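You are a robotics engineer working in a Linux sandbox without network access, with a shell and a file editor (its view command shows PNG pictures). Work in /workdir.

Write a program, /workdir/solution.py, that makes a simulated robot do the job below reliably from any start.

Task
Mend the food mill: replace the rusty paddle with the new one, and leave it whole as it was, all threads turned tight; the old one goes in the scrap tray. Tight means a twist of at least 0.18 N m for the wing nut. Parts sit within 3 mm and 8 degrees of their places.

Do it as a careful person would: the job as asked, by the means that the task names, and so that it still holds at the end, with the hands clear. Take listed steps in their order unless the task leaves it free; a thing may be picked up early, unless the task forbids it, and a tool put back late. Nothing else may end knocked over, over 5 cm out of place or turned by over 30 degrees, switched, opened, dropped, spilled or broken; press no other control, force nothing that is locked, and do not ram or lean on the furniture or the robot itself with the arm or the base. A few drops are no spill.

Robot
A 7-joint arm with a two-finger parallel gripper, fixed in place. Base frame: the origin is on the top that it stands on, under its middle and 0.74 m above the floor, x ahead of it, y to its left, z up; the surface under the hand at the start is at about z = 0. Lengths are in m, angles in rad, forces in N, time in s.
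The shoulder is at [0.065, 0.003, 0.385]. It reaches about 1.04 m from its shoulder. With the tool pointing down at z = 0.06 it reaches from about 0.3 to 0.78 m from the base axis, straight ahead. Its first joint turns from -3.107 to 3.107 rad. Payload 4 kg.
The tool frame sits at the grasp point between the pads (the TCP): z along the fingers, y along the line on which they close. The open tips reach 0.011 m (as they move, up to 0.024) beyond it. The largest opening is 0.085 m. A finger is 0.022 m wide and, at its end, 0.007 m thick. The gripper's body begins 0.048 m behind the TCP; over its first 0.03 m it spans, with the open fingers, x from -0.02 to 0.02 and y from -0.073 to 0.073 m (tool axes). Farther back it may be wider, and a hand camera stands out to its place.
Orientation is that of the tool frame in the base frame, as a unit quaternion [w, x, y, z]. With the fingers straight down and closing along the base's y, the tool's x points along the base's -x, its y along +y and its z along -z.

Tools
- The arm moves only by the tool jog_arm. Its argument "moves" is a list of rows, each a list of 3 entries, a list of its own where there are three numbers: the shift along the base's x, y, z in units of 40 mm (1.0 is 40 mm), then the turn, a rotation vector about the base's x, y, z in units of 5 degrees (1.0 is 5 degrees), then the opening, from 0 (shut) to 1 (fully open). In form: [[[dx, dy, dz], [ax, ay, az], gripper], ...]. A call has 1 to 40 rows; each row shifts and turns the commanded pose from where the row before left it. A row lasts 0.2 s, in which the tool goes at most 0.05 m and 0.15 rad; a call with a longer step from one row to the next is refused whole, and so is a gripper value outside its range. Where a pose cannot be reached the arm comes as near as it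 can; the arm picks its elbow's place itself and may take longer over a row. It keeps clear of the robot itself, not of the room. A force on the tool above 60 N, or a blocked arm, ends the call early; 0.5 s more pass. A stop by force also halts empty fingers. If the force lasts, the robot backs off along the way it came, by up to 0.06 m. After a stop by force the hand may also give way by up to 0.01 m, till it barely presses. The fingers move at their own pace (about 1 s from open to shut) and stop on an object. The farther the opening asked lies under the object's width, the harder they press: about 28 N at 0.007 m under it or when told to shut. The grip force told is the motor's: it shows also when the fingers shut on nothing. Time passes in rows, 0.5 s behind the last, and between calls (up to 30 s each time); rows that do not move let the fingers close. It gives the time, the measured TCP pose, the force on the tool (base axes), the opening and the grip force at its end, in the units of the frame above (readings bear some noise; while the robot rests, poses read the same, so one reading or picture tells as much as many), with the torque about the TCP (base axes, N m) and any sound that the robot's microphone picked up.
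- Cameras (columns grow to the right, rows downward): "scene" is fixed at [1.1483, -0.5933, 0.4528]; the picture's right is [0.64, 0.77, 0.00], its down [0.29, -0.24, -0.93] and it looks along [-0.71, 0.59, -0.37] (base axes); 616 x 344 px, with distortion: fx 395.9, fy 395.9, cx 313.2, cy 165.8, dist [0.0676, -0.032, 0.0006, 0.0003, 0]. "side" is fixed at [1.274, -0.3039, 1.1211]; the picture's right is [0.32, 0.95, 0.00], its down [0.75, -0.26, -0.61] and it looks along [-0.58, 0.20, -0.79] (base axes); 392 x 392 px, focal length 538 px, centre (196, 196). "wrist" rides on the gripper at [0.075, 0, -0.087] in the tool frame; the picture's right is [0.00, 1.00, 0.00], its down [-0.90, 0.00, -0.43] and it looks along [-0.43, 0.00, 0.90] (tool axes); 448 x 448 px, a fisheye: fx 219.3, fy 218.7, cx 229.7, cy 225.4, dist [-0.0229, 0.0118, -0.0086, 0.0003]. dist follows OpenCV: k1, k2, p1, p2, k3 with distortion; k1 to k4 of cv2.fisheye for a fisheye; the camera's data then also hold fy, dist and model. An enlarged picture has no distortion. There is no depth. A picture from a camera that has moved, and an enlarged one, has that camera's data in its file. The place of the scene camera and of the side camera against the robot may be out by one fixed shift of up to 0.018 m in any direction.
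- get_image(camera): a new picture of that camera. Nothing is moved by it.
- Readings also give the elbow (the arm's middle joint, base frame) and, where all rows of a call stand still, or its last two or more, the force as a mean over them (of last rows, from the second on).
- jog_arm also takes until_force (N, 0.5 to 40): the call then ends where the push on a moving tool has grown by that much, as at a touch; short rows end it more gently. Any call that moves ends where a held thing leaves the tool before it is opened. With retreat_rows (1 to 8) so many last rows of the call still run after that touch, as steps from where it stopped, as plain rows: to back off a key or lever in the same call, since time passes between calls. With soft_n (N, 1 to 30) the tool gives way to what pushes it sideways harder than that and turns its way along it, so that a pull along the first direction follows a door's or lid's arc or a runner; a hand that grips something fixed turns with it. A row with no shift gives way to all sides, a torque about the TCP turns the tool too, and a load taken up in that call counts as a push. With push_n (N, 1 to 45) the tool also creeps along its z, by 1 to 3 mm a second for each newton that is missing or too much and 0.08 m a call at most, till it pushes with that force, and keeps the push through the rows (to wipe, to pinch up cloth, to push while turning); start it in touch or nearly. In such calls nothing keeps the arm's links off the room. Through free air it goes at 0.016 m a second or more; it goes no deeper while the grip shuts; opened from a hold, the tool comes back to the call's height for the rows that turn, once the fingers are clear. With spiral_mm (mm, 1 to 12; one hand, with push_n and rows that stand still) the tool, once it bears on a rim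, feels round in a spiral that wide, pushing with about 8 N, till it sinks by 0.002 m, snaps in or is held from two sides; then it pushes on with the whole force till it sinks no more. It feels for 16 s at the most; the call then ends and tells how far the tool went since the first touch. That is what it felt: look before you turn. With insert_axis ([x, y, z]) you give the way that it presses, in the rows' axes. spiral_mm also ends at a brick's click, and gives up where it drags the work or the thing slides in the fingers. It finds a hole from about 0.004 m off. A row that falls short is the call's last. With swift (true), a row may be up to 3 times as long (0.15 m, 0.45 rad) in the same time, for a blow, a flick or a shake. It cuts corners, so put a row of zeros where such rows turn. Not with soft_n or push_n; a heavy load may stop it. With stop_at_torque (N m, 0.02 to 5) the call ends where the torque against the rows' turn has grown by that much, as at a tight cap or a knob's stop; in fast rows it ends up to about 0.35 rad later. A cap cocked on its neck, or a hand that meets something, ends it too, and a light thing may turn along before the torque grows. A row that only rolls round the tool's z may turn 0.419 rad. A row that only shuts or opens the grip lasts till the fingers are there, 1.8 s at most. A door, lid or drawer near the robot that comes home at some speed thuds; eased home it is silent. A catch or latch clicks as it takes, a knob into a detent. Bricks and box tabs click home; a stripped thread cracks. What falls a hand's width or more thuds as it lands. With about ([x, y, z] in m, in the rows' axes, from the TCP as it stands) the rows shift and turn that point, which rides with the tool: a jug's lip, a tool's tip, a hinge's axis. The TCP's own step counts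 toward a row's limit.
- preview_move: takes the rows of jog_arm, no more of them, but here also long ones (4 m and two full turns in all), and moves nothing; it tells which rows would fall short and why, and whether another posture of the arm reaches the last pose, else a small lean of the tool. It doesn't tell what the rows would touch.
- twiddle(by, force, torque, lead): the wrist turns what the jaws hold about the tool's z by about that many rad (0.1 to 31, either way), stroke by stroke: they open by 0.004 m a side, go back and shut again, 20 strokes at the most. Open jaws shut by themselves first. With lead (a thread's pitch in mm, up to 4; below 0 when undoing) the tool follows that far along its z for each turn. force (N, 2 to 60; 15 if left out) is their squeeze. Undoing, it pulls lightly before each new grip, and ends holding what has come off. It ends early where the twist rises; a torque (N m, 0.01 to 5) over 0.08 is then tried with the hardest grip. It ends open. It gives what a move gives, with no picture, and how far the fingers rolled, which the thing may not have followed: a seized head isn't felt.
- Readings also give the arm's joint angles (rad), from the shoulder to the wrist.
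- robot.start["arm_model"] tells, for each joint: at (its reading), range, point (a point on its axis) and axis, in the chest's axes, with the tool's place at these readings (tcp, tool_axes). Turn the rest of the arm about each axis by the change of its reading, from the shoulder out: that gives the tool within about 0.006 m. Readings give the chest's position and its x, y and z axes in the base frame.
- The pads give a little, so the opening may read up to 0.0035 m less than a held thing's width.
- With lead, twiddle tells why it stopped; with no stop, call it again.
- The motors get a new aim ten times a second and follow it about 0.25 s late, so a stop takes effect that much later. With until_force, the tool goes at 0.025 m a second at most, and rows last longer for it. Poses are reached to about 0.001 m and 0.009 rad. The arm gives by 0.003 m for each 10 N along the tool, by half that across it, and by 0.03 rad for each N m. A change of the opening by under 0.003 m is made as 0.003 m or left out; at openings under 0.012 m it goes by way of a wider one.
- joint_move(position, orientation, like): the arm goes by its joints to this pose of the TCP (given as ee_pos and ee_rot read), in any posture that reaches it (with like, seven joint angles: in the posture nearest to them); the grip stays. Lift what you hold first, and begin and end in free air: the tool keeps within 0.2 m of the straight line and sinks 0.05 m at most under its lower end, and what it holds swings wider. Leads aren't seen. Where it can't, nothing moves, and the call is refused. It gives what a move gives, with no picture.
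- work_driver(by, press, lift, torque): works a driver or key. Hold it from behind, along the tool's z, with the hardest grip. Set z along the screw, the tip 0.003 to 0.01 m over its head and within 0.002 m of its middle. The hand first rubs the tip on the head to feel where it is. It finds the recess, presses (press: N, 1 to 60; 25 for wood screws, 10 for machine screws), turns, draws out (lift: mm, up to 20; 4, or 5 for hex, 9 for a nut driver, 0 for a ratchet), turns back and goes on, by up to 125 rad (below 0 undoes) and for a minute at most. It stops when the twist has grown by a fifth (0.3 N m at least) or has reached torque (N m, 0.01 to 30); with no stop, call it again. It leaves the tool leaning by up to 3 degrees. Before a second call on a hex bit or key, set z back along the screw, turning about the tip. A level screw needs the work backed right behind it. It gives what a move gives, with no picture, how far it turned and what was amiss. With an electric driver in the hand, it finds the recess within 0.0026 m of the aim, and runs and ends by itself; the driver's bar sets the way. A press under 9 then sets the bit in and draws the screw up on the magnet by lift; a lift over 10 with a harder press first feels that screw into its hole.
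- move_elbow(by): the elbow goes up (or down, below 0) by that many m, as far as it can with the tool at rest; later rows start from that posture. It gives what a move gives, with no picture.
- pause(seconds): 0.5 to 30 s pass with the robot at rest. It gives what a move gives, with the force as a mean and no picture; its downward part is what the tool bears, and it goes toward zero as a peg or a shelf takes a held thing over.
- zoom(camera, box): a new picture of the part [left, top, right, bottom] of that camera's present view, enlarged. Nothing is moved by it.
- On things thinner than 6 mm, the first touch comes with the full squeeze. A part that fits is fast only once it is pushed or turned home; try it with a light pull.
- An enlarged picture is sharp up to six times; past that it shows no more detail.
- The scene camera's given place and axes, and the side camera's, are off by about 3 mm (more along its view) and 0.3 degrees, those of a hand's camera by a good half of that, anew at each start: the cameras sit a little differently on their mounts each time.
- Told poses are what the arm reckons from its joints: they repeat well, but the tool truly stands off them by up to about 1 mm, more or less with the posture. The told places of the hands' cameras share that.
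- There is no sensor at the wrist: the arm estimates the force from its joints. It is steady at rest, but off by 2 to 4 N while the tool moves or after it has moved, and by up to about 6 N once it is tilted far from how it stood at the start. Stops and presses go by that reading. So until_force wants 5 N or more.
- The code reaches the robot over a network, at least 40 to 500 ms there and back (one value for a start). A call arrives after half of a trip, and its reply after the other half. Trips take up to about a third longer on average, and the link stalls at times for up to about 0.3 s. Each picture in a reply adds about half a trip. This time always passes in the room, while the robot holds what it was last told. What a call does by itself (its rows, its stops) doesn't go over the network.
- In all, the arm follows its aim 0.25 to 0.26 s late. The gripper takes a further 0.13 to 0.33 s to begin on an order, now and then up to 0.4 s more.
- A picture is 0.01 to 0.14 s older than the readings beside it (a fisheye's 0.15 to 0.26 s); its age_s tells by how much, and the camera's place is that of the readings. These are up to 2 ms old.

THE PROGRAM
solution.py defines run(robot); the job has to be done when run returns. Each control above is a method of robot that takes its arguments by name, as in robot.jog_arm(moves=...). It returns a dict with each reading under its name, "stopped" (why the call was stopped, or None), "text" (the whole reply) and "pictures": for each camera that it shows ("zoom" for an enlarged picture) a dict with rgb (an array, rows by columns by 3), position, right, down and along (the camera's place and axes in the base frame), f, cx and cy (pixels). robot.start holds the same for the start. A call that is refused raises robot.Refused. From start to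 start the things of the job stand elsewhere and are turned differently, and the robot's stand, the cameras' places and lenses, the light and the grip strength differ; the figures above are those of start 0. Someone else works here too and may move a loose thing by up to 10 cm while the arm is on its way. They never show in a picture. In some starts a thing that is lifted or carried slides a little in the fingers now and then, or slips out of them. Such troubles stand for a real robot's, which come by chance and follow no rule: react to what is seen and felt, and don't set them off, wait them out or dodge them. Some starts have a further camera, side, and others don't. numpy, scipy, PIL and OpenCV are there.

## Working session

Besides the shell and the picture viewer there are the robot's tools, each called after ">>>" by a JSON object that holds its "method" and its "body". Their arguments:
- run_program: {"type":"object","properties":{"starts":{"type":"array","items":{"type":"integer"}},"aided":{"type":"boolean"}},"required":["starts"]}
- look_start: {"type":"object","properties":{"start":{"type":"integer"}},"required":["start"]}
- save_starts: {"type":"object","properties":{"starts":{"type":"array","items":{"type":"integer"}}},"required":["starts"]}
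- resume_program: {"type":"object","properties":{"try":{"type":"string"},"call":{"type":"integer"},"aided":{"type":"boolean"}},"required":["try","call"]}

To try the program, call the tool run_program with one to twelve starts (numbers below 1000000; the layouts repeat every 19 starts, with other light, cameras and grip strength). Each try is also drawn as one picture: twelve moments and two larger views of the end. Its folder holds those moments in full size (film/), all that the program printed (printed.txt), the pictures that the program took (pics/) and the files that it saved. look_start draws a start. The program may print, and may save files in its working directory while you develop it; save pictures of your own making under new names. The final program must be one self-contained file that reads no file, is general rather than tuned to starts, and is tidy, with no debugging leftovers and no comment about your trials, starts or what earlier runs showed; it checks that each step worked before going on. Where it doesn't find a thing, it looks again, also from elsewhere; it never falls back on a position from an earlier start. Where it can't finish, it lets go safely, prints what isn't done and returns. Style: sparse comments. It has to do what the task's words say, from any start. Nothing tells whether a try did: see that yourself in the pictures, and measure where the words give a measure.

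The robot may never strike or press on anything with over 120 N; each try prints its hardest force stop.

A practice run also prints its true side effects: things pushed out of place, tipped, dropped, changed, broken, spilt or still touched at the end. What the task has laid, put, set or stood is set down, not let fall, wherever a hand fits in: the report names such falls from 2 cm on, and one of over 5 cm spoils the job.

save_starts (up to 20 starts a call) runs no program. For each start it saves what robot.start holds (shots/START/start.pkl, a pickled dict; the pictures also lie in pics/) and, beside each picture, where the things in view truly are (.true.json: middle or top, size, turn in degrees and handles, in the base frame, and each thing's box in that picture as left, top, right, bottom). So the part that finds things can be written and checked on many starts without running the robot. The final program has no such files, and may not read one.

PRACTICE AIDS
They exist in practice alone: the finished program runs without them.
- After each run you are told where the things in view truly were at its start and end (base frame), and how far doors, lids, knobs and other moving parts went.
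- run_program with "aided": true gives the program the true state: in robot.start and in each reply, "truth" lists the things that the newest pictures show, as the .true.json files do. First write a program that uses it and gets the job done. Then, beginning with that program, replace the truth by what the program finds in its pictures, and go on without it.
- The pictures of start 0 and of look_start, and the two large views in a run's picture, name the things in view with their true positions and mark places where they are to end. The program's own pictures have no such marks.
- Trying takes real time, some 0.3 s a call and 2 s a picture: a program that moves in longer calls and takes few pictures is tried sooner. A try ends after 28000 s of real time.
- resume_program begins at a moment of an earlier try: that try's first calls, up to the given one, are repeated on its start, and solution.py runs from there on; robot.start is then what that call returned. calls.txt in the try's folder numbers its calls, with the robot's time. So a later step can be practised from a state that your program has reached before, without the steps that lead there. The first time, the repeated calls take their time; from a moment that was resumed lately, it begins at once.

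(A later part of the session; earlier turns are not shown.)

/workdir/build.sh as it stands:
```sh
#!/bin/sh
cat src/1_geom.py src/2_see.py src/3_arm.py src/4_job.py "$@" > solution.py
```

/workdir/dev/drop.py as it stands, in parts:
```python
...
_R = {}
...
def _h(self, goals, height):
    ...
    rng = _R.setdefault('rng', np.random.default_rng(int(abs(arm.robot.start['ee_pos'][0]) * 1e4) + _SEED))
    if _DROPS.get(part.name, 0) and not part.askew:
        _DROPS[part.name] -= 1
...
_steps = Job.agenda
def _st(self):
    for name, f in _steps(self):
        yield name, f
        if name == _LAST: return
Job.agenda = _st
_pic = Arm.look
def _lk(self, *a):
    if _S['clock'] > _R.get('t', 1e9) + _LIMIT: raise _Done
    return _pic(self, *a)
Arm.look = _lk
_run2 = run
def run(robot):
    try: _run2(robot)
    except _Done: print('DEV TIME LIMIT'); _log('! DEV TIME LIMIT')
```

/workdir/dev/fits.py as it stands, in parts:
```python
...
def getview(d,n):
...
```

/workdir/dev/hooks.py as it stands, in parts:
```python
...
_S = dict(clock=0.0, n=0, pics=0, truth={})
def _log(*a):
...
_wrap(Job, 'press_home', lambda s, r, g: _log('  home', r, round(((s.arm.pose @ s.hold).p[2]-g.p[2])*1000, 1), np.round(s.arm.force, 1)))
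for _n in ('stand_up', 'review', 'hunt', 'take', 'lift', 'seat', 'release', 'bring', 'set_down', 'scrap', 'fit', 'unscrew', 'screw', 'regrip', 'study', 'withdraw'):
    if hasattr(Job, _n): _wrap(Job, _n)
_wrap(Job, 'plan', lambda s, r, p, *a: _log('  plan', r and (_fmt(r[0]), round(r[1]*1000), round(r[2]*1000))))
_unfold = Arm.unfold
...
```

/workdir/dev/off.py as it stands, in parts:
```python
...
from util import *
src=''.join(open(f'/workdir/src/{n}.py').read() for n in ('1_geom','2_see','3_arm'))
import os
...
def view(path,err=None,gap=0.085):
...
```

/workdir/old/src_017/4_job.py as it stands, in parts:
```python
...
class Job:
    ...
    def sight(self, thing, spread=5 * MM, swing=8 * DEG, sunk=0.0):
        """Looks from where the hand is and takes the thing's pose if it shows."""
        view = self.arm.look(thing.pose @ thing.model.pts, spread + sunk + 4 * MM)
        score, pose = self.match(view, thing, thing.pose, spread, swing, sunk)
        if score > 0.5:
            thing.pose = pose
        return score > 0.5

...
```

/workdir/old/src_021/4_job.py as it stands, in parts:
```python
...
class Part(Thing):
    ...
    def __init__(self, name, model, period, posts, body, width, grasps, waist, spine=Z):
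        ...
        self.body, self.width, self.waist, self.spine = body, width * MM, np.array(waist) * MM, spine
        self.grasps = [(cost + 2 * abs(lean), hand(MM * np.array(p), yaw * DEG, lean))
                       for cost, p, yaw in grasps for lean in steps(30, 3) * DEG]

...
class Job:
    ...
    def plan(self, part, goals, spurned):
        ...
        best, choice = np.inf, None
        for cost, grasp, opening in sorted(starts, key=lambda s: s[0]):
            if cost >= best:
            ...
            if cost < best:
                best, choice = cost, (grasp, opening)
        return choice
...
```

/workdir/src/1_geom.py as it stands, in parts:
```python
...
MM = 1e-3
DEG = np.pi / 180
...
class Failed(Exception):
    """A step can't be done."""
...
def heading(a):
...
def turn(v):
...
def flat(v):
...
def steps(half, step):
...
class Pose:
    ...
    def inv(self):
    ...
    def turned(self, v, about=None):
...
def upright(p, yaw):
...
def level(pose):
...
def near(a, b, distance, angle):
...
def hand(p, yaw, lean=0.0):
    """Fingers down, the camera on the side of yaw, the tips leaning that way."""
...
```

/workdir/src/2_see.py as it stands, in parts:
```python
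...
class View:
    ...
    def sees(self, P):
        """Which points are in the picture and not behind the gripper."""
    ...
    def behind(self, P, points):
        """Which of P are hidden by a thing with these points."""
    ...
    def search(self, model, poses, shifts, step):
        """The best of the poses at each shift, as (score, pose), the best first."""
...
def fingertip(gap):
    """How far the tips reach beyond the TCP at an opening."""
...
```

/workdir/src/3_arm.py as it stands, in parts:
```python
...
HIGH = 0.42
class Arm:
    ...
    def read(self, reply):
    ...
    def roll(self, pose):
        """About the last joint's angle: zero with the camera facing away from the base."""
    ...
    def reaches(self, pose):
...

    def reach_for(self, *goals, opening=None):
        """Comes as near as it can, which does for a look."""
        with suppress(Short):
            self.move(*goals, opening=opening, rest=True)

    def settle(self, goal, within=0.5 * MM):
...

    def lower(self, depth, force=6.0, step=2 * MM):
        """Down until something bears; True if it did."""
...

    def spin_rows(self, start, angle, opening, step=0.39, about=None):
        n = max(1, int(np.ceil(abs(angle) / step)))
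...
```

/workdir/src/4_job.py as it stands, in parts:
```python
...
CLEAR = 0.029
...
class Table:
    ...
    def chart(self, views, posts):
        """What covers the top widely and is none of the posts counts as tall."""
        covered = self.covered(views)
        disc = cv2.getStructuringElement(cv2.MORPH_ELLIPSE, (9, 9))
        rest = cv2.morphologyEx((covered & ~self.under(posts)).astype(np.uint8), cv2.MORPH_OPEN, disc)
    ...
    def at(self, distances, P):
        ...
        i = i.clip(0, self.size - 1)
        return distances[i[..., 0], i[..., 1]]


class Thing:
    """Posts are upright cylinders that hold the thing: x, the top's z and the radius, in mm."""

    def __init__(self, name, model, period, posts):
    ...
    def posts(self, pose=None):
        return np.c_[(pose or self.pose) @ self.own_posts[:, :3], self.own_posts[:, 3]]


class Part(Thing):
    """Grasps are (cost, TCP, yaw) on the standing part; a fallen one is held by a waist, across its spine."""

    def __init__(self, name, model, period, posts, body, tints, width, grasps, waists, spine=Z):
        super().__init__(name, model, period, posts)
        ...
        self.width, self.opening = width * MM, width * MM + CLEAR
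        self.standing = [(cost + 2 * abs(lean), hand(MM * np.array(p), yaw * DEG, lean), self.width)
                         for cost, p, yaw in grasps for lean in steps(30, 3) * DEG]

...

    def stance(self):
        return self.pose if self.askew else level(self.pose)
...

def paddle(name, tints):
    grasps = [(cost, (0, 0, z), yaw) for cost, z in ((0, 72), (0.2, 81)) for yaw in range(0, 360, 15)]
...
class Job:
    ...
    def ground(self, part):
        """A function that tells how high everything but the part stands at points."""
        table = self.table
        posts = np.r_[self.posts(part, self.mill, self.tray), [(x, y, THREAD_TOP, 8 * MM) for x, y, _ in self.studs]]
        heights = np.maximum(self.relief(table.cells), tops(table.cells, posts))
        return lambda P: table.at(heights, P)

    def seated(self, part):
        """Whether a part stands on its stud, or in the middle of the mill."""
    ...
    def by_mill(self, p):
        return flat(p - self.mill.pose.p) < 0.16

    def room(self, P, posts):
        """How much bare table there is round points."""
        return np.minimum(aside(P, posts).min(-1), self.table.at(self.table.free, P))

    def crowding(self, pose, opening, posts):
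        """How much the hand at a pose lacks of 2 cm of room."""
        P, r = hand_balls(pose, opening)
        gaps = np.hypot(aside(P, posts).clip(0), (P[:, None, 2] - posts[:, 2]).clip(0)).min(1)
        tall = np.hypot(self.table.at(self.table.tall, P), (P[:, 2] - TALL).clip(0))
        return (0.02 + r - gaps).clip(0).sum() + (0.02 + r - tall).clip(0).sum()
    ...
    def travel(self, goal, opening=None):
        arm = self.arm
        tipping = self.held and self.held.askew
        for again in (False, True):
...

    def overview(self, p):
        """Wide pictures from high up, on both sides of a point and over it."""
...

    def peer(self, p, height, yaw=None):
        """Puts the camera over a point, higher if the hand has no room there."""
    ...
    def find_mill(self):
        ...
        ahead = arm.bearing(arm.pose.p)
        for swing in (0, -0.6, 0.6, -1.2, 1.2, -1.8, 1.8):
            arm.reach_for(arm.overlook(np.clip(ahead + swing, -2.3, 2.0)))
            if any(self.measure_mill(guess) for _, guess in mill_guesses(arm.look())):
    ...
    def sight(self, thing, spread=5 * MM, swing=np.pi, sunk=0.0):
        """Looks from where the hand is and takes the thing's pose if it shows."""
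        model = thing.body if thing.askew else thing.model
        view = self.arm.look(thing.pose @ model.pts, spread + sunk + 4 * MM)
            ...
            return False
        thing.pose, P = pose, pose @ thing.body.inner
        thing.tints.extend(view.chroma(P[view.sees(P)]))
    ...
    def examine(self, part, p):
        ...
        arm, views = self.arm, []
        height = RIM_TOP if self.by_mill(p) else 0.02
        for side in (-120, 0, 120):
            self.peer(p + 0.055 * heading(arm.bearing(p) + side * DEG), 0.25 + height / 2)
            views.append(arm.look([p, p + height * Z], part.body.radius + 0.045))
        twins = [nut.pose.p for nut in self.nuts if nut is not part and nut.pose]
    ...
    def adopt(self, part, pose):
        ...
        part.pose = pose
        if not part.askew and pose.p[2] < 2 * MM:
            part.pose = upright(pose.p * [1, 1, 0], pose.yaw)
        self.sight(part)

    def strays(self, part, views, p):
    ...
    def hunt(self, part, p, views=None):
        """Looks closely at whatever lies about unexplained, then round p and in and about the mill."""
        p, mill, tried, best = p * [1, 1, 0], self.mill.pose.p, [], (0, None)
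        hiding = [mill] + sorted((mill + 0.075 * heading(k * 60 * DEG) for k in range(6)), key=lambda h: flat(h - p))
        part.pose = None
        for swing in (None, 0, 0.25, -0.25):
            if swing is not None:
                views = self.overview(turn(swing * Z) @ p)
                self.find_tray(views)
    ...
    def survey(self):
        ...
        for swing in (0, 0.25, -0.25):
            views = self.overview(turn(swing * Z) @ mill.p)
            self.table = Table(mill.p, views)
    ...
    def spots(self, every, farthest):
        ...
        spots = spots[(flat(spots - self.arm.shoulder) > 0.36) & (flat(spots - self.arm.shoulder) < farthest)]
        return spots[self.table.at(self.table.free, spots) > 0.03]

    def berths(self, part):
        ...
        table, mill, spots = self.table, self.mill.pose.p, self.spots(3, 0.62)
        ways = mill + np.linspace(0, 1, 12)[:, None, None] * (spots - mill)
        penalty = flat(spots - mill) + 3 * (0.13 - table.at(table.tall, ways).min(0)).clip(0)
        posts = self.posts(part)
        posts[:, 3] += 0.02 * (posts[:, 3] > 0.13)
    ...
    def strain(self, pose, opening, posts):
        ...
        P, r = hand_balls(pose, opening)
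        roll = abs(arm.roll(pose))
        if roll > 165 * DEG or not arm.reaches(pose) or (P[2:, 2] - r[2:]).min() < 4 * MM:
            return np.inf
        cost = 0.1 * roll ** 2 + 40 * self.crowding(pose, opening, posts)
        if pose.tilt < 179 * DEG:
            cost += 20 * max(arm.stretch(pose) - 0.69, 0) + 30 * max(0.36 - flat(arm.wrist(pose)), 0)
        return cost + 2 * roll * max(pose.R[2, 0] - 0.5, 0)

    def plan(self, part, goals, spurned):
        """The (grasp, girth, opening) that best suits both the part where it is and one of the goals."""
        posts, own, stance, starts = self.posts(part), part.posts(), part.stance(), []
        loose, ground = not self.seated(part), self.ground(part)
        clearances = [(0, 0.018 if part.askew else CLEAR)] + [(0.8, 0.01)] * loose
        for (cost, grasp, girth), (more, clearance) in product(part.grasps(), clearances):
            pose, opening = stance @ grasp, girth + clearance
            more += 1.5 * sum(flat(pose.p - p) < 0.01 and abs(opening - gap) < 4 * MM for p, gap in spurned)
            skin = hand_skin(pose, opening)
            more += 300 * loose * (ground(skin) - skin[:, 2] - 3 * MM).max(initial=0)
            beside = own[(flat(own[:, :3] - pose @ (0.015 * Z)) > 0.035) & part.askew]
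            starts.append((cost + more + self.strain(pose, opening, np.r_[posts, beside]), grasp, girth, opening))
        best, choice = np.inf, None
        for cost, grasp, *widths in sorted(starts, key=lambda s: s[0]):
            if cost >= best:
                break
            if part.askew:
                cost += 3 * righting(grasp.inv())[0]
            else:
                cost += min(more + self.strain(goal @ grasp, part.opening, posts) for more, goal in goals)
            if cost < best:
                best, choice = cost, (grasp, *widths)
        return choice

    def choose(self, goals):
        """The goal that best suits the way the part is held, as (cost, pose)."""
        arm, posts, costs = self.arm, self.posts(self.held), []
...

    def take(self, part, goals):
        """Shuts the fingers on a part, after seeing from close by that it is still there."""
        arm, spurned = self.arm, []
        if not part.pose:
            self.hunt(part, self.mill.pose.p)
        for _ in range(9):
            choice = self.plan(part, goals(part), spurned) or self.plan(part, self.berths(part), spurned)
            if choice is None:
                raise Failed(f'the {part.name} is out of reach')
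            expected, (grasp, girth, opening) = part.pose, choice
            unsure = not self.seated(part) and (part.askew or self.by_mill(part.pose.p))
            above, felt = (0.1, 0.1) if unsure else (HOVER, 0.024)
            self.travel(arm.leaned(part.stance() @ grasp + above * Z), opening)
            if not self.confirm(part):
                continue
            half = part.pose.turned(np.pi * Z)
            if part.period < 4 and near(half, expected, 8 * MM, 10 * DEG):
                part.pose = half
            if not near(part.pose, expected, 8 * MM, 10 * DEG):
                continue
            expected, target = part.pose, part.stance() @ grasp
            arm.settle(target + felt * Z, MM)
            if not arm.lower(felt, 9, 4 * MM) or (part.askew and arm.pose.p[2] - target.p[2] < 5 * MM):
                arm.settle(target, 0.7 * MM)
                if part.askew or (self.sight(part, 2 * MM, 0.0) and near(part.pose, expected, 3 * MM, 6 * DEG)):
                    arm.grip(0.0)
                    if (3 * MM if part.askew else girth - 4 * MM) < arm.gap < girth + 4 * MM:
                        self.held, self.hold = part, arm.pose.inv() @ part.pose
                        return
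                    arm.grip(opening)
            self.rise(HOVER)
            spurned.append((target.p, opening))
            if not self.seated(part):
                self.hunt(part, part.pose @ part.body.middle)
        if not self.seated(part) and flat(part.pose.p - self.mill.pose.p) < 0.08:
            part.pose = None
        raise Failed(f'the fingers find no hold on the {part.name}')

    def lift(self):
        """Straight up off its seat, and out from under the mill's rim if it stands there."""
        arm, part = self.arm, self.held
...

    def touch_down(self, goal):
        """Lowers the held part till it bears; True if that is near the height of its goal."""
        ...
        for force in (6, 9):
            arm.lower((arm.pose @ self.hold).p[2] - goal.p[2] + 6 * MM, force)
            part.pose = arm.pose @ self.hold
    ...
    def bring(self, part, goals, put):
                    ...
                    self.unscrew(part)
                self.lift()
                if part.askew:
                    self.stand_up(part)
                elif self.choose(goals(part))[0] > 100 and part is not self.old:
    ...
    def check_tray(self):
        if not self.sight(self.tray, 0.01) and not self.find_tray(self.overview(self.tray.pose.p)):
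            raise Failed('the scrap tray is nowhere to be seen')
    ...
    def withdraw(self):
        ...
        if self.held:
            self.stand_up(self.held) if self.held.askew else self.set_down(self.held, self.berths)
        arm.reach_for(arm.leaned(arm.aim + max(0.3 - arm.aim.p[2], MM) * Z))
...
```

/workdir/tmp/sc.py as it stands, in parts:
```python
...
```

```bash
cd /workdir && python - <<'EOF'
def sub(f, a, b, n=1):
    s=open(f).read(); assert s.count(a)==n, (f, a, s.count(a)); open(f,'w').write(s.replace(a,b))
def between(f, a, b, new):
    s=open(f).read(); i=s.index(a); k=s.index(b,i) if b else len(s); open(f,'w').write(s[:i]+new+s[k:])
g,s,a,j=[f'src/{n}.py' for n in ('1_geom','2_see','3_arm','4_job')]
between(a,"    def lower(self","    def spin_rows",'''    def feel(self, shift, force=6.0, step=2 * MM):
        """Goes on till something bears; True if it did."""
        n = max(1, int(np.ceil(np.linalg.norm(shift) / step)))
        rows = [(self.aim + shift * k / n, self.opening) for k in range(1, n + 1)]
        return not self.run(rows, until_force=force)

''')
sub(j,"arm.lower((arm.pose @ self.hold).p[2] - goal.p[2] + 6 * MM, force)","arm.feel((goal.p[2] - 6 * MM - (arm.pose @ self.hold).p[2]) * Z, force)")
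sub(j,"for swing in (0, -0.6, 0.6, -1.2, 1.2, -1.8, 1.8):\n            arm.reach_for(arm.overlook(np.clip(ahead + swing, -2.3, 2.0)))",
      "for swing in (0, -0.3, 0.3, -0.7, 0.7):\n            arm.reach_for(arm.overlook(ahead + swing))")
# table
sub(j,"        covered = self.covered(views)\n","        covered = self.covered(views) | (flat(self.cells - self.middle) > 0.63)\n")
sub(j,"""        return distances[i[..., 0], i[..., 1]]
""","""        return distances[i[..., 0], i[..., 1]]

    def leeway(self, P):
        \"\"\"How far the straight ways from the middle to points keep from anything tall.\"\"\"
        return self.at(self.tall, np.linspace(self.middle, P, 24)).min(0)
""")
sub(j,"""        ways = mill + np.linspace(0, 1, 12)[:, None, None] * (spots - mill)
        penalty = flat(spots - mill) + 3 * (0.13 - table.at(table.tall, ways).min(0)).clip(0)
""","""        penalty = flat(spots - mill) + 3 * (0.13 - table.leeway(spots)).clip(0)
""")
sub(j,"return spots[self.table.at(self.table.free, spots) > 0.03]","return spots[(self.table.at(self.table.free, spots) > 0.03) & (self.table.leeway(spots) > 0)]")
sub(j,"""        return np.c_[(pose or self.pose) @ self.own_posts[:, :3], self.own_posts[:, 3]]
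""","""        return np.c_[(pose or self.pose) @ self.own_posts[:, :3], self.own_posts[:, 3]]

    def hull(self):
        posts = self.posts()
        tops = np.concatenate([posts[:, :3] + posts[:, 3:] * heading(a) for a in np.arange(12) * 30 * DEG])
        return np.r_[tops, tops * [1, 1, 0]]
""")
sub(j,"tops = np.concatenate([posts","rims = np.concatenate([posts")
sub(j,"np.r_[tops, tops * [1, 1, 0]]","np.r_[rims, rims * [1, 1, 0]]")
between(j,"    def stance(self","def paddle(",'''    def pinches(self):
        """Ways to get hold of the part however it lies, as (cost, grasp, how wide it is there)."""
        spine, found = self.pose.R @ self.spine, []
        for p, lean, off in product(self.pose @ self.waists, steps(45, 5) * DEG, np.arange(0, 360, 15) * DEG):
            depth = min(9 * MM, (p[2] - 11 * MM * abs(np.sin(lean))) / np.cos(lean))
            along = spine if flat(spine) > 0.3 else self.pose.R[:, 0]
            grasp = self.pose.inv() @ hand(p, np.arctan2(along[1], along[0]) + off, lean)
            x, y, z = (grasp.inv() @ self.body.pts).T
            between = y[(abs(x) < 12 * MM) & (z < depth)]
            if depth > (5 * MM if lean else 2 * MM) and len(between) and np.ptp(between) < 0.042:
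                girth, middle = np.ptp(between), (between.min() + between.max()) / 2
                cost = abs(lean) + 3 * abs(np.sin(off)) * max(flat(spine), 0.3) + 20 * flat(grasp.p - self.waists[0])
                found.append((cost, grasp @ Pose([0, middle, depth - fingertip(girth)]), girth))
        return found


''')
sub(j,"self.standing = [(","self.grasps = [(")
sub(j,"""                         for cost, p, yaw in grasps for lean""","""                       for cost, p, yaw in grasps for lean""")
sub(j,"""        return flat(p - self.mill.pose.p) < 0.16
""","""        return flat(p - self.mill.pose.p) < 0.16

    def awkward(self, part):
        \"\"\"Whether a part has to be put somewhere else before it can be taken properly.\"\"\"
        return part.askew or (self.by_mill(part.pose.p) and not self.seated(part))

    def sunk(self, P, ground):
        \"\"\"How deep points are in what stands there; the bowl leaves room under its rim.\"\"\"
        underside = np.interp(flat(P - self.mill.pose.p), [0.055, 0.088, 0.118, 0.12], [0.036, 0.086, 0.086, -1])
        return np.minimum(ground(P) - P[:, 2], P[:, 2] - underside)
""")
sub(j,"tipping = self.held and self.held.askew","tipping = self.held and self.awkward(self.held)")
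# overview
between(j,"    def overview(self","    def peer",'''    def overview(self, swing=0.0):
        """Wide pictures from high up, on both sides of the mill and over it."""
        arm, views = self.arm, []
        bearings = arm.bearing(self.mill.pose.p) + np.clip(swing + np.array([-0.45, 0, 0.45]), -0.55, 0.55)
        arm.reach_for(arm.leaned(arm.aim + (HIGH - arm.aim.p[2]) * Z))
        for bearing in bearings[::1 if arm.bearing(arm.aim.p) < bearings[1] else -1]:
            arm.reach_for(arm.overlook(bearing, 0.5 + 0.3 * swing))
            views.append(arm.look())
        return views

''')
sub(j,"views = self.overview(turn(swing * Z) @ p)","views = self.overview(swing)")
sub(j,"views = self.overview(turn(swing * Z) @ mill.p)","views = self.overview(swing)")
sub(j,"self.overview(self.tray.pose.p)","self.overview()")
between(j,"        model = thing.body if thing.askew","        thing.pose, P = pose",'''        view = self.arm.look(thing.pose @ thing.model.pts, spread + sunk + 4 * MM)
        score, pose = self.match(view, thing, thing.pose, spread, swing, sunk)
        if score < SEEN:
            return False
''')
sub(j,"""        if not part.askew and pose.p[2] < 2 * MM:
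            part.pose = upright(pose.p * [1, 1, 0], pose.yaw)
        self.sight(part)
""","""        if not part.askew and pose.p[2] < 2 * MM:
            part.pose = upright(pose.p * [1, 1, 0], pose.yaw)
            self.sight(part)
""")
sub(j,"""        height = RIM_TOP if self.by_mill(p) else 0.02
        for side in (-120, 0, 120):
            self.peer(p + 0.055 * heading(arm.bearing(p) + side * DEG), 0.25 + height / 2)
""","""        height, out = RIM_TOP if self.by_mill(p) else 0.02, p - self.mill.pose.p
        middle = p + np.interp(flat(out), [0.07, 0.1, 0.2], [0, 0.6, 0]) * out
        for side in (-120, 0, 120):
            self.peer(middle + 0.055 * heading(arm.bearing(p) + side * DEG), 0.25 + height / 2)
""")
sub(j,"""        table = self.table
        cells = table.cells + 8 * MM * Z
        odd = table.covered(views, 8 * MM) & np.any([view.sees(cells) for view in views], 0)
        odd &= ~table.under(self.posts(part), 6 * MM) & (table.tall > 0.015)
        odd &= abs(flat(cells - self.arm.shoulder) - 0.58) < 0.34
""","""        table, hulls = self.table, [thing.hull() for thing in self.things if thing.pose]
        cells = table.cells + 8 * MM * Z
        shown = [v.sees(cells) & ~np.any([v.behind(cells, hull) for hull in hulls], 0) for v in views]
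        odd = table.covered(views, 8 * MM) & np.any(shown, 0) & (table.leeway(cells) > 0.015)
        odd &= abs(flat(cells - self.arm.shoulder) - 0.58) < 0.34
""")
sub(j,"""        p, mill, tried, best = p * [1, 1, 0], self.mill.pose.p, [], (0, None)
        hiding = [mill] + sorted((mill + 0.075 * heading(k * 60 * DEG) for k in range(6)), key=lambda h: flat(h - p))
        part.pose = None
""","""        p, tried, best, part.pose = p * [1, 1, 0], [], (0, None), None
        hiding = [r * heading(a * DEG) for r, n in ((0.04, 4), (0.11, 6)) for a in np.arange(0.5, n) * 360 / n]
        hiding = sorted(self.mill.pose @ hiding, key=lambda spot: flat(spot - p))
""")
between(j,"    def plan(self","    def choose",'''    def plan(self, part, goals, spurned):
        """The (grasp, girth, opening) that best suits both the part where it is and one of the goals."""
        posts, own, starts = self.posts(part), part.posts(), []
        loose, awkward, ground = not self.seated(part), self.awkward(part), self.ground(part)
        stance, grasps = (part.pose, part.pinches()) if awkward else (level(part.pose), part.grasps)
        clearances = [(0, 0.018 if awkward else CLEAR)] + [(0.8, 0.01)] * loose
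        for (cost, grasp, girth), (more, clearance) in product(grasps, clearances):
            pose, opening = stance @ grasp, girth + clearance
            more += 1.5 * sum(near(pose, other, 0.01, 25 * DEG) and abs(opening - gap) < 4 * MM
                              for other, gap in spurned)
            more += 300 * loose * (self.sunk(hand_skin(pose, opening), ground) - 3 * MM).max(initial=0)
            beside = own[(flat(own[:, :3] - pose @ (0.015 * Z)) > 0.035) & part.askew]
            starts.append((cost + more + self.strain(pose, opening, np.r_[posts, beside]), grasp, girth, opening))
        best, choice = np.inf, None
        for cost, grasp, *widths in sorted(starts, key=lambda s: s[0]):
            if cost >= best:
                break
            if awkward:
                cost += 3 * righting(grasp.inv())[0]
            else:
                cost += min(more + self.strain(goal @ grasp, part.opening, posts) for more, goal in goals)
            if cost < best:
                best, choice = cost, (grasp, *widths)
        return choice

''')
between(j,"    def take(self","    def touch_down",'''    def take(self, part, goals):
        arm, spurned = self.arm, []
        if not part.pose:
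            self.hunt(part, self.mill.pose.p)
        for _ in range(9):
            choice = self.plan(part, goals(part), spurned) or self.plan(part, self.berths(part), spurned)
            if choice is None:
                raise Failed(f'the {part.name} is out of reach')
            (grasp, girth, opening), awkward = choice, self.awkward(part)
            if not (awkward or self.approach(part, grasp, opening)):
                continue
            spurned.append((part.pose @ grasp, opening))
            if self.pinch(part, grasp, opening) if awkward else self.clasp(part, grasp):
                self.held, self.hold = part, arm.pose.inv() @ part.pose
                return
            if not self.seated(part):
                self.hunt(part, part.pose @ part.body.middle)
        if not self.seated(part) and flat(part.pose.p - self.mill.pose.p) < 0.08:
            part.pose = None
        raise Failed(f'the fingers find no hold on the {part.name}')

    def approach(self, part, grasp, opening):
        """Goes over a standing part; True if it is still as it was."""
        expected = part.pose
        self.travel(self.arm.leaned(level(part.pose) @ grasp + HOVER * Z), opening)
        if not self.confirm(part):
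            return False
        half = part.pose.turned(np.pi * Z)
        if part.period < 4 and near(half, expected, 8 * MM, 10 * DEG):
            part.pose = half
        return near(part.pose, expected, 8 * MM, 10 * DEG)

    def clasp(self, part, grasp):
        """Goes down on a standing part, has a last look and shuts the fingers; True if they hold it."""
        arm, expected, target, opening = self.arm, part.pose, level(part.pose) @ grasp, self.arm.opening
        arm.settle(target + 0.024 * Z, MM)
        if not arm.feel(-0.024 * Z, 9, 4 * MM):
            arm.settle(target, 0.7 * MM)
            if self.sight(part, 2 * MM, 0.0) and near(part.pose, expected, 3 * MM, 6 * DEG):
                arm.grip(0.0)
                if abs(arm.gap - part.width) < 4 * MM:
                    return True
                arm.grip(opening)
        self.rise(HOVER)
        return False

    def pinch(self, part, grasp, opening):
        """Feels its way along the fingers to an awkward part and shuts them; True if they hold it."""
        arm, target = self.arm, part.pose @ grasp
        start = arm.leaned(target + -0.09 * target.R[:, 2])
        with suppress(Short):
            self.travel(start, opening)
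            arm.settle(Pose(start.p, target.R), MM)
            arm.feel(target.p - start.p, 9, 4 * MM)
        if near(arm.pose, target, 5 * MM, 5 * DEG):
            arm.grip(0.0)
            if 3 * MM < arm.gap < opening - 3 * MM:
                return True
            arm.grip(opening)
        arm.reach_for(start)
        return False

    def lift(self):
        """Off its seat, and out from under the mill's rim if it stands there."""
        arm, part = self.arm, self.held
        awkward, low = self.awkward(part), (part.pose @ part.body.pts)[:, 2].min() < 0.02
        lack = (part.posts()[:, 3] + 8 * MM - aside(part.posts(), self.mill.posts()[:3]).min(1)).max()
        if low and lack > 0:
            away = (part.pose @ part.body.middle - self.mill.pose.p) * [1, 1, 0]
            self.rise(0.012, 5 * MM)
            arm.feel(1.3 * lack * away / flat(away), 15, 4 * MM)
        arm.reach_for(arm.aim + 0.036 * (-arm.aim.R[:, 2] if awkward else Z), step=5 * MM)
        if not awkward:
            self.gauge()

''')
sub(a,"""    def reach_for(self, *goals, opening=None):
        \"\"\"Comes as near as it can, which does for a look.\"\"\"
        with suppress(Short):
            self.move(*goals, opening=opening, rest=True)
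""","""    def reach_for(self, *goals, **options):
        \"\"\"Comes as near as it can.\"\"\"
        with suppress(Short):
            self.move(*goals, rest=True, **options)
""")
sub(j,"""                self.lift()
                if part.askew:
""","""                self.lift()
                if self.awkward(part):
""")
sub(j,"self.stand_up(self.held) if self.held.askew else","self.stand_up(self.held) if self.awkward(self.held) else")
sub(j,"            (grasp, girth, opening), awkward = choice, self.awkward(part)","            (grasp, opening), awkward = choice, self.awkward(part)")
sub(j,"The (grasp, girth, opening) that","The (grasp, opening) that")
sub(j,"np.r_[posts, beside]), grasp, girth, opening))","np.r_[posts, beside]), grasp, opening))")
sub(j,"for cost, grasp, *widths in sorted","for cost, grasp, opening in sorted")
sub(j,"(grasp, *widths)","(grasp, opening)")
sub('dev/hooks.py',"round(r[1]*1000), round(r[2]*1000))))","round(r[1]*1000))))")
sub('dev/hooks.py',"'stand_up', 'review',","'pinch', 'stand_up', 'review',")
sub('dev/drop.py',"not part.askew","not self.awkward(part)")
EOF
grep -n "stance()\|\.lower(" src/*.py
```

```text
(no output)
```

```bash
cd /workdir && python - <<'EOF'
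def between(f, a, b, new):
    s=open(f).read(); i=s.index(a); k=s.index(b,i) if b else len(s); open(f,'w').write(s[:i]+new+s[k:])
between('dev/drop.py',"def _st(self):","Job.agenda = _st",'''def _st(self):
    past = False
    for name, f in _steps(self):
        past = past or name == _LAST
        def g(f=f, past=past):
            f()
            if past and not self.missing():
                self.withdraw(); print('DEV END'); raise _Done
        yield name, g
''')
s=open('dev/drop.py').read().replace("raise _Done\n    return _pic","print('DEV TIME LIMIT'); raise _Done\n    return _pic").replace("if _S['clock'] > _R.get('t', 1e9) + _LIMIT: print","if _S['clock'] > _R.get('t', 1e9) + _LIMIT: _log('! DEV TIME LIMIT'); print").replace("except _Done: print('DEV TIME LIMIT'); _log('! DEV TIME LIMIT')","except _Done: pass")
open('dev/drop.py','w').write(s)
EOF
cat > dev/ev.sh <<'EOF'
#!/bin/sh
# usage: ev.sh RUN MINSCORE [starts..]  -> recovery events
r=$1; m=$2; shift 2
for d in $( [ $# -gt 0 ] && for s in "$@"; do echo runs/${r}_start$s; done || ls -d runs/${r}_start* ); do echo "== $d"
grep -E 'DROP|discover|stand_up|> pinch| ! |UNFOLD|blocked|passed its|left the|REFUSED' $d/log.txt | grep -vE 'dev drop|! (bring|set_down|take)' | sed -E 's/tint \[[^]]*\] //; s/_BODY//; s/ +/ /g; s/\[([0-9.]+) [0-9. ]*\] \(/\1 (/; s/^\[ ?([0-9]+) ([0-9]+)\.[0-9]\]/\1 \2/; s/\.[0-9]([,) ])/\1/g; s/near \[.*pics/p/' | awk -v m=$m '$3=="discover" && $5+0<m {n++; next} {if(n) printf("(%d weak) ",n); n=0; print}' | tail -n +2 | cut -c1-150; done
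EOF
chmod +x dev/ev.sh; echo "_SEED, _DROPS, _SPAN, _LAST, _LIMIT = 0, {'first wing nut': 3}, (0.055, 0.125), 'the first wing nut off', 1000" > tmp/sc.py; ./build.sh dev/hooks.py tmp/sc.py dev/drop.py; python -c "import solution" ; rm -f log.txt; cat > dev/t_plan.py <<'EOF'
import sys,time; sys.path.insert(0,'/workdir/dev')
from fits import *
d='runs/022_start2'; L=open(d+'/log.txt').read()
def P(m): return upright(np.array([float(m.group(i)) for i in (1,2,3)])*MM*[1,1,0],float(m.group(4))*DEG)
pat=r'\((\S+),(\S+),(\S+) y(\S+)'
class R: start=pickle.load(open('/workdir/shots/2/start.pkl','rb'))
job=Job(R); job.mill.pose=mill=P(re.search(r'cal True .*?'+pat,L))
views=[getview(d,n)[0] for n in (6,7,8)]
job.table=Table(mill.p,views); print(job.find_tray(views)); job.table.chart(views,job.posts())
job.studs=[mill@(s*STUD*X) for s in (1,-1)]; job.bridge.pose=mill+RIM_TOP*Z; job.old.pose=mill+PIN*Z
print(np.round(job.strays(job.new,views,mill.p),3))
nut=job.nuts[0]
for yaw in range(0,180,30):
    nut.pose=upright([.606,.020,0],yaw*DEG); t=time.time()
    g,o=job.plan(nut,None,[]); h=nut.pose@g
    out=(nut.pose.p-mill.p)/flat(nut.pose.p-mill.p)
    print(yaw,'lean',round(180-h.tilt/DEG),'tips out',round(h.R[:,2]@out,2),'cam up',round(h.R[2,0],2),'roll',round(job.arm.roll(h)/DEG),'open',round(o*1000),'%.1fs'%(time.time()-t))
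job.bridge.pose=Pose(mill@[.0,.04,.1],turn([0.3,.2,1])); t=time.time(); g,o=job.plan(job.bridge,None,[]); print(g.p,o,time.time()-t)
job.held,job.hold=job.bridge,g.inv(); t=time.time(); st=job.stands(job.bridge); c=job.choose(st); print(len(st),c[0],c[1].p,time.time()-t)
EOF
python dev/t_plan.py
```

```text
True
[[0.389 0.112 0.   ]]
0 lean 30 tips out -0.5 cam up -0.5 roll 57 open 51 0.3s
30 lean 25 tips out -0.42 cam up -0.42 roll 57 open 38 0.3s
60 lean 25 tips out -0.42 cam up -0.42 roll 57 open 34 0.3s
90 lean 25 tips out -0.42 cam up -0.42 roll 72 open 34 0.3s
120 lean 25 tips out -0.42 cam up -0.42 roll 72 open 46 0.3s
150 lean 30 tips out -0.5 cam up -0.5 roll 57 open 54 0.3s
[-0.07240625  0.00489582  0.01864718] 0.04773210761723558 0.7984638214111328
506 99.03899027449044 [0.43223431 0.30040986 0.00327585] 0.15342426300048828
```

```bash
cd /workdir && python - <<'EOF'
def between(f, a, b, new):
    s=open(f).read(); i=s.index(a); k=s.index(b,i) if b else len(s); open(f,'w').write(s[:i]+new+s[k:])
between('src/4_job.py',"        P, r = hand_balls(pose, opening)\n        roll = abs(","        if pose.tilt < 179",'''        roll = abs(arm.roll(pose))
        if roll > 165 * DEG or not arm.reaches(pose):
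            return np.inf
        P, r = hand_balls(pose, opening)
        cost = 0.1 * roll ** 2 + 40 * self.crowding(pose, opening, posts)
        cost += 1000 * (4 * MM + r - P[:, 2])[2:].max(initial=0)
''')
EOF
python dev/t_plan.py | tail -2; ./build.sh dev/hooks.py tmp/sc.py dev/drop.py
```

```text
[-0.07240625  0.00489582  0.01864718] 0.04773210761723558 0.8154940605163574
506 -1.1202186113945798 [0.43210986 0.30066569 0.00327585] 0.16550850868225098
```

>>> {"method": "run_program", "body": {"starts": [1,2,5,6,8,10,12,13,15,16]}}

```text
start 1: the program ran to its end; ended at 1400 s after 609 calls; force stops 0; side effects: none; picture: runs/023_start1/film.png
truly, at the start (base frame, m): new paddle middle [0.38, -0.017, 0.042], turned 162.0 degrees; red bridge middle [0.573, -0.205, 0.103], turned 135.0 degrees; mill crank middle [0.58, -0.176, 0.135], turned 75.0 degrees; wing nut middle [0.642, -0.274, 0.118], turned 135.0 degrees; wing nut middle [0.503, -0.136, 0.118], turned 135.0 degrees; rusty paddle middle [0.573, -0.205, 0.086], turned 75.0 degrees; scrap top [0.682, -0.331, 0.004], turned -31.0 degrees; leaflet middle [0.371, -0.502, 0.133], turned 132.0 degrees
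truly, at the end (base frame, m): new paddle middle [0.38, -0.017, 0.042], turned 162.0 degrees; red bridge middle [0.573, -0.205, 0.103], turned 135.0 degrees; mill crank middle [0.549, 0.039, 0.024], turned 180.0 degrees; wing nut middle [0.642, -0.274, 0.118], turned 135.0 degrees; wing nut middle [0.595, -0.186, 0.051], turned -43.0 degrees; rusty paddle middle [0.572, -0.205, 0.086], turned 77.0 degrees; scrap top [0.682, -0.331, 0.004], turned -31.0 degrees; leaflet middle [0.371, -0.502, 0.133], turned 132.0 degrees
DEV TIME LIMIT

start 2: the program ran to its end; ended at 1276 s after 563 calls; force stops 0; side effects: none; picture: runs/023_start2/film.png
truly, at the start (base frame, m): new paddle middle [0.385, 0.113, 0.042], turned 160.0 degrees; red bridge middle [0.573, -0.064, 0.103], turned 135.0 degrees; mill crank middle [0.58, -0.035, 0.135], turned 75.0 degrees; wing nut middle [0.642, -0.133, 0.118], turned 135.0 degrees; wing nut middle [0.503, 0.006, 0.118], turned 135.0 degrees; rusty paddle middle [0.573, -0.064, 0.086], turned 75.0 degrees; scrap top [0.757, -0.247, 0.004], turned 135.0 degrees
truly, at the end (base frame, m): new paddle middle [0.385, 0.113, 0.042], turned 160.0 degrees; red bridge middle [0.573, -0.064, 0.103], turned 135.0 degrees; mill crank middle [0.609, 0.169, 0.024], turned 180.0 degrees; wing nut middle [0.642, -0.133, 0.12], turned -126.0 degrees; wing nut middle [0.539, -0.103, 0.066], turned -26.0 degrees; rusty paddle middle [0.573, -0.064, 0.086], turned 75.0 degrees; scrap top [0.757, -0.247, 0.004], turned 135.0 degrees; scrap tray middle [0.757, -0.247, 0.011], turned 135.0 degrees; leaflet middle [0.431, -0.362, 0.133], turned 151.0 degrees
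Trouble with the first wing nut off: the fingers find no hold on the first wing nut.
DEV TIME LIMIT

start 5: the program ran to its end; ended at 1679 s after 703 calls; force stops 0; side effects: none; picture: runs/023_start5/film.png
truly, at the start (base frame, m): new paddle middle [0.54, 0.064, 0.042], turned -70.0 degrees; red bridge middle [0.573, -0.134, 0.103], turned 135.0 degrees; mill crank middle [0.58, -0.106, 0.135], turned 75.0 degrees; wing nut middle [0.642, -0.204, 0.118], turned 135.0 degrees; wing nut middle [0.503, -0.065, 0.118], turned 135.0 degrees; rusty paddle middle [0.573, -0.134, 0.086], turned 75.0 degrees; scrap top [0.757, -0.318, 0.004], turned 135.0 degrees; leaflet middle [0.357, -0.376, 0.133], turned 137.0 degrees
truly, at the end (base frame, m): new paddle middle [0.54, 0.064, 0.042], turned -70.0 degrees; red bridge middle [0.517, 0.205, 0.005], turned -180.0 degrees; mill crank middle [0.384, 0.083, 0.024], turned -150.0 degrees; wing nut middle [0.672, 0.085, 0.01], turned 150.0 degrees; wing nut middle [0.532, -0.084, 0.007], turned 109.0 degrees; rusty paddle middle [0.573, -0.135, 0.086], turned 75.0 degrees; scrap top [0.757, -0.318, 0.004], turned 135.0 degrees
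Trouble with the first wing nut off: the first wing nut is nowhere to be seen.
DEV TIME LIMIT

start 6: the program ran to its end; ended at 942 s after 393 calls; force stops 0; side effects: none; picture: runs/023_start6/film.png
truly, at the start (base frame, m): new paddle middle [0.638, 0.012, 0.042], turned -129.0 degrees; red bridge middle [0.643, -0.205, 0.103], turned 135.0 degrees; mill crank middle [0.651, -0.176, 0.135], turned 75.0 degrees; wing nut middle [0.713, -0.274, 0.118], turned 135.0 degrees; wing nut middle [0.574, -0.136, 0.118], turned 135.0 degrees; rusty paddle middle [0.643, -0.205, 0.086], turned 75.0 degrees; scrap top [0.782, -0.332, 0.004], turned 149.0 degrees
truly, at the end (base frame, m): new paddle middle [0.638, 0.012, 0.042], turned -129.0 degrees; red bridge middle [0.643, -0.205, 0.103], turned 135.0 degrees; mill crank middle [0.415, -0.08, 0.024], turned 179.0 degrees; wing nut middle [0.713, -0.274, 0.118], turned 135.0 degrees; wing nut middle [0.408, -0.177, 0.01], turned 150.0 degrees; rusty paddle middle [0.643, -0.206, 0.086], turned 75.0 degrees; scrap top [0.782, -0.332, 0.004], turned 149.0 degrees; leaflet middle [0.467, -0.547, 0.133], turned 132.0 degrees
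DEV END

start 8: the program ran to its end; ended at 611 s after 313 calls; force stops 0; side effects: none; picture: runs/023_start8/film.png
truly, at the start (base frame, m): new paddle middle [0.542, -0.02, 0.042], turned 68.0 degrees; red bridge middle [0.502, -0.205, 0.103], turned 135.0 degrees; mill crank middle [0.51, -0.176, 0.135], turned 75.0 degrees; wing nut middle [0.571, -0.274, 0.118], turned 135.0 degrees; wing nut middle [0.433, -0.136, 0.118], turned 135.0 degrees; rusty paddle middle [0.502, -0.205, 0.086], turned 75.0 degrees; scrap top [0.686, -0.389, 0.004], turned 135.0 degrees; leaflet middle [0.287, -0.378, 0.133], turned 153.0 degrees
truly, at the end (base frame, m): new paddle middle [0.542, -0.02, 0.042], turned 68.0 degrees; red bridge middle [0.502, -0.205, 0.103], turned 135.0 degrees; mill crank middle [0.394, 0.039, 0.024], turned -180.0 degrees; wing nut middle [0.571, -0.274, 0.118], turned 135.0 degrees; wing nut middle [0.674, -0.045, 0.01], turned 0.0 degrees; rusty paddle middle [0.502, -0.205, 0.086], turned 75.0 degrees; scrap top [0.686, -0.389, 0.004], turned 135.0 degrees
DEV END

start 10: the program ran to its end; ended at 1268 s after 576 calls; force stops 0; side effects: none; picture: runs/023_start10/film.png
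truly, at the start (base frame, m): new paddle middle [0.662, 0.485, 0.042], turned 48.0 degrees; red bridge middle [0.467, 0.382, 0.103], turned 45.0 degrees; mill crank middle [0.495, 0.374, 0.135], turned -15.0 degrees; wing nut middle [0.397, 0.312, 0.118], turned 45.0 degrees; wing nut middle [0.536, 0.451, 0.118], turned 45.0 degrees; rusty paddle middle [0.467, 0.382, 0.086], turned -15.0 degrees; scrap top [0.375, 0.228, 0.004], turned 125.0 degrees; scrap tray middle [0.375, 0.228, 0.011], turned 125.0 degrees
truly, at the end (base frame, m): new paddle middle [0.662, 0.485, 0.042], turned 48.0 degrees; red bridge middle [0.467, 0.382, 0.103], turned 45.0 degrees; mill crank middle [0.553, 0.146, 0.024], turned -120.0 degrees; wing nut middle [0.397, 0.312, 0.118], turned 45.0 degrees; wing nut middle [0.416, 0.385, 0.066], turned -72.0 degrees; rusty paddle middle [0.467, 0.382, 0.086], turned -15.0 degrees; scrap top [0.375, 0.228, 0.004], turned 125.0 degrees; scrap tray middle [0.375, 0.228, 0.011], turned 125.0 degrees
DEV TIME LIMIT

start 12: the program ran to its end; ended at 1683 s after 795 calls; force stops 0; side effects: none; picture: runs/023_start12/film.png
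truly, at the start (base frame, m): new paddle middle [0.284, 0.264, 0.042], turned 103.0 degrees; red bridge middle [0.6, 0.26, 0.103], turned 180.0 degrees; mill crank middle [0.585, 0.285, 0.135], turned 120.0 degrees; wing nut middle [0.698, 0.26, 0.118], turned 180.0 degrees; wing nut middle [0.502, 0.26, 0.118], turned 180.0 degrees; rusty paddle middle [0.6, 0.26, 0.086], turned 120.0 degrees; scrap top [0.78, 0.214, 0.004], turned -133.0 degrees; leaflet middle [0.643, -0.044, 0.133], turned 172.0 degrees
truly, at the end (base frame, m): new paddle middle [0.284, 0.264, 0.042], turned 103.0 degrees; red bridge middle [0.196, 0.444, 0.005], turned -120.0 degrees; mill crank middle [0.396, 0.384, 0.024], turned -118.0 degrees; wing nut middle [0.602, 0.293, 0.051], turned -80.0 degrees; wing nut middle [0.303, 0.42, 0.01], turned -150.0 degrees; rusty paddle middle [0.6, 0.259, 0.086], turned 120.0 degrees; scrap top [0.78, 0.214, 0.004], turned -133.0 degrees; leaflet middle [0.643, -0.044, 0.133], turned 172.0 degrees; scrap tray middle [0.78, 0.214, 0.011], turned -133.0 degrees
Trouble with the first wing nut off: the first wing nut is nowhere to be seen.
DEV TIME LIMIT

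start 13: the program ran to its end; ended at 1295 s after 530 calls; force stops 0; side effects: none; picture: runs/023_start13/film.png
truly, at the start (base frame, m): new paddle middle [0.038, 0.823, 0.042], turned 167.0 degrees; red bridge middle [0.16, 0.6, 0.103], turned 90.0 degrees; mill crank middle [0.185, 0.615, 0.135], turned 30.0 degrees; wing nut middle [0.16, 0.502, 0.118], turned 90.0 degrees; wing nut middle [0.16, 0.698, 0.118], turned 90.0 degrees; rusty paddle middle [0.16, 0.6, 0.086], turned 30.0 degrees; scrap top [0.195, 0.41, 0.004], turned -133.0 degrees; leaflet middle [-0.129, 0.49, 0.133], turned 102.0 degrees; scrap tray middle [0.195, 0.41, 0.011], turned -133.0 degrees
truly, at the end (base frame, m): new paddle middle [0.038, 0.823, 0.042], turned 167.0 degrees; red bridge middle [0.16, 0.6, 0.103], turned 90.0 degrees; mill crank middle [0.38, 0.479, 0.024], turned -90.0 degrees; wing nut middle [0.16, 0.502, 0.118], turned 90.0 degrees; wing nut middle [0.187, 0.619, 0.055], turned -76.0 degrees; rusty paddle middle [0.16, 0.599, 0.086], turned 28.0 degrees; scrap top [0.195, 0.41, 0.004], turned -133.0 degrees; leaflet middle [-0.129, 0.49, 0.133], turned 102.0 degrees; scrap tray middle [0.195, 0.41, 0.011], turned -133.0 degrees
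DEV TIME LIMIT

start 15: the program ran to its end; ended at 1291 s after 633 calls; force stops 0; side effects: none; picture: runs/023_start15/film.png
truly, at the start (base frame, m): new paddle middle [0.476, 0.134, 0.042], turned 127.0 degrees; red bridge middle [0.537, -0.099, 0.103], turned 135.0 degrees; mill crank middle [0.545, -0.07, 0.135], turned 75.0 degrees; wing nut middle [0.607, -0.168, 0.118], turned 135.0 degrees; wing nut middle [0.468, -0.03, 0.118], turned 135.0 degrees; rusty paddle middle [0.537, -0.099, 0.086], turned 75.0 degrees; scrap top [0.682, -0.217, 0.004], turned -58.0 degrees; leaflet middle [0.358, -0.23, 0.133], turned 137.0 degrees
truly, at the end (base frame, m): new paddle middle [0.476, 0.134, 0.042], turned 127.0 degrees; red bridge middle [0.495, 0.276, 0.005], turned 149.0 degrees; mill crank middle [0.638, 0.11, 0.024], turned 150.0 degrees; wing nut middle [0.362, 0.205, 0.01], turned -180.0 degrees; wing nut middle [0.492, -0.077, 0.059], turned -129.0 degrees; rusty paddle middle [0.538, -0.099, 0.086], turned 76.0 degrees; scrap top [0.682, -0.217, 0.004], turned -58.0 degrees; leaflet middle [0.358, -0.23, 0.133], turned 137.0 degrees
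Trouble with the first wing nut off: the first wing nut is nowhere to be seen.
DEV TIME LIMIT

start 16: the program ran to its end; ended at 1278 s after 549 calls; force stops 0; side effects: none; picture: runs/023_start16/film.png
truly, at the start (base frame, m): new paddle middle [0.325, 0.528, 0.042], turned -24.0 degrees; red bridge middle [0.45, 0.31, 0.103], turned 180.0 degrees; mill crank middle [0.435, 0.336, 0.135], turned 120.0 degrees; wing nut middle [0.548, 0.31, 0.118], turned 180.0 degrees; wing nut middle [0.352, 0.31, 0.118], turned 180.0 degrees; rusty paddle middle [0.45, 0.31, 0.086], turned 120.0 degrees; scrap top [0.71, 0.31, 0.004], turned 180.0 degrees
truly, at the end (base frame, m): new paddle middle [0.325, 0.528, 0.042], turned -24.0 degrees; red bridge middle [0.45, 0.31, 0.103], turned 180.0 degrees; mill crank middle [0.212, 0.361, 0.024], turned -120.0 degrees; wing nut middle [0.418, 0.334, 0.056], turned 97.0 degrees; wing nut middle [0.352, 0.31, 0.118], turned 180.0 degrees; rusty paddle middle [0.45, 0.31, 0.086], turned 120.0 degrees; scrap top [0.71, 0.31, 0.004], turned 180.0 degrees; leaflet middle [0.581, -0.029, 0.133], turned -174.0 degrees
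DEV TIME LIMIT
```

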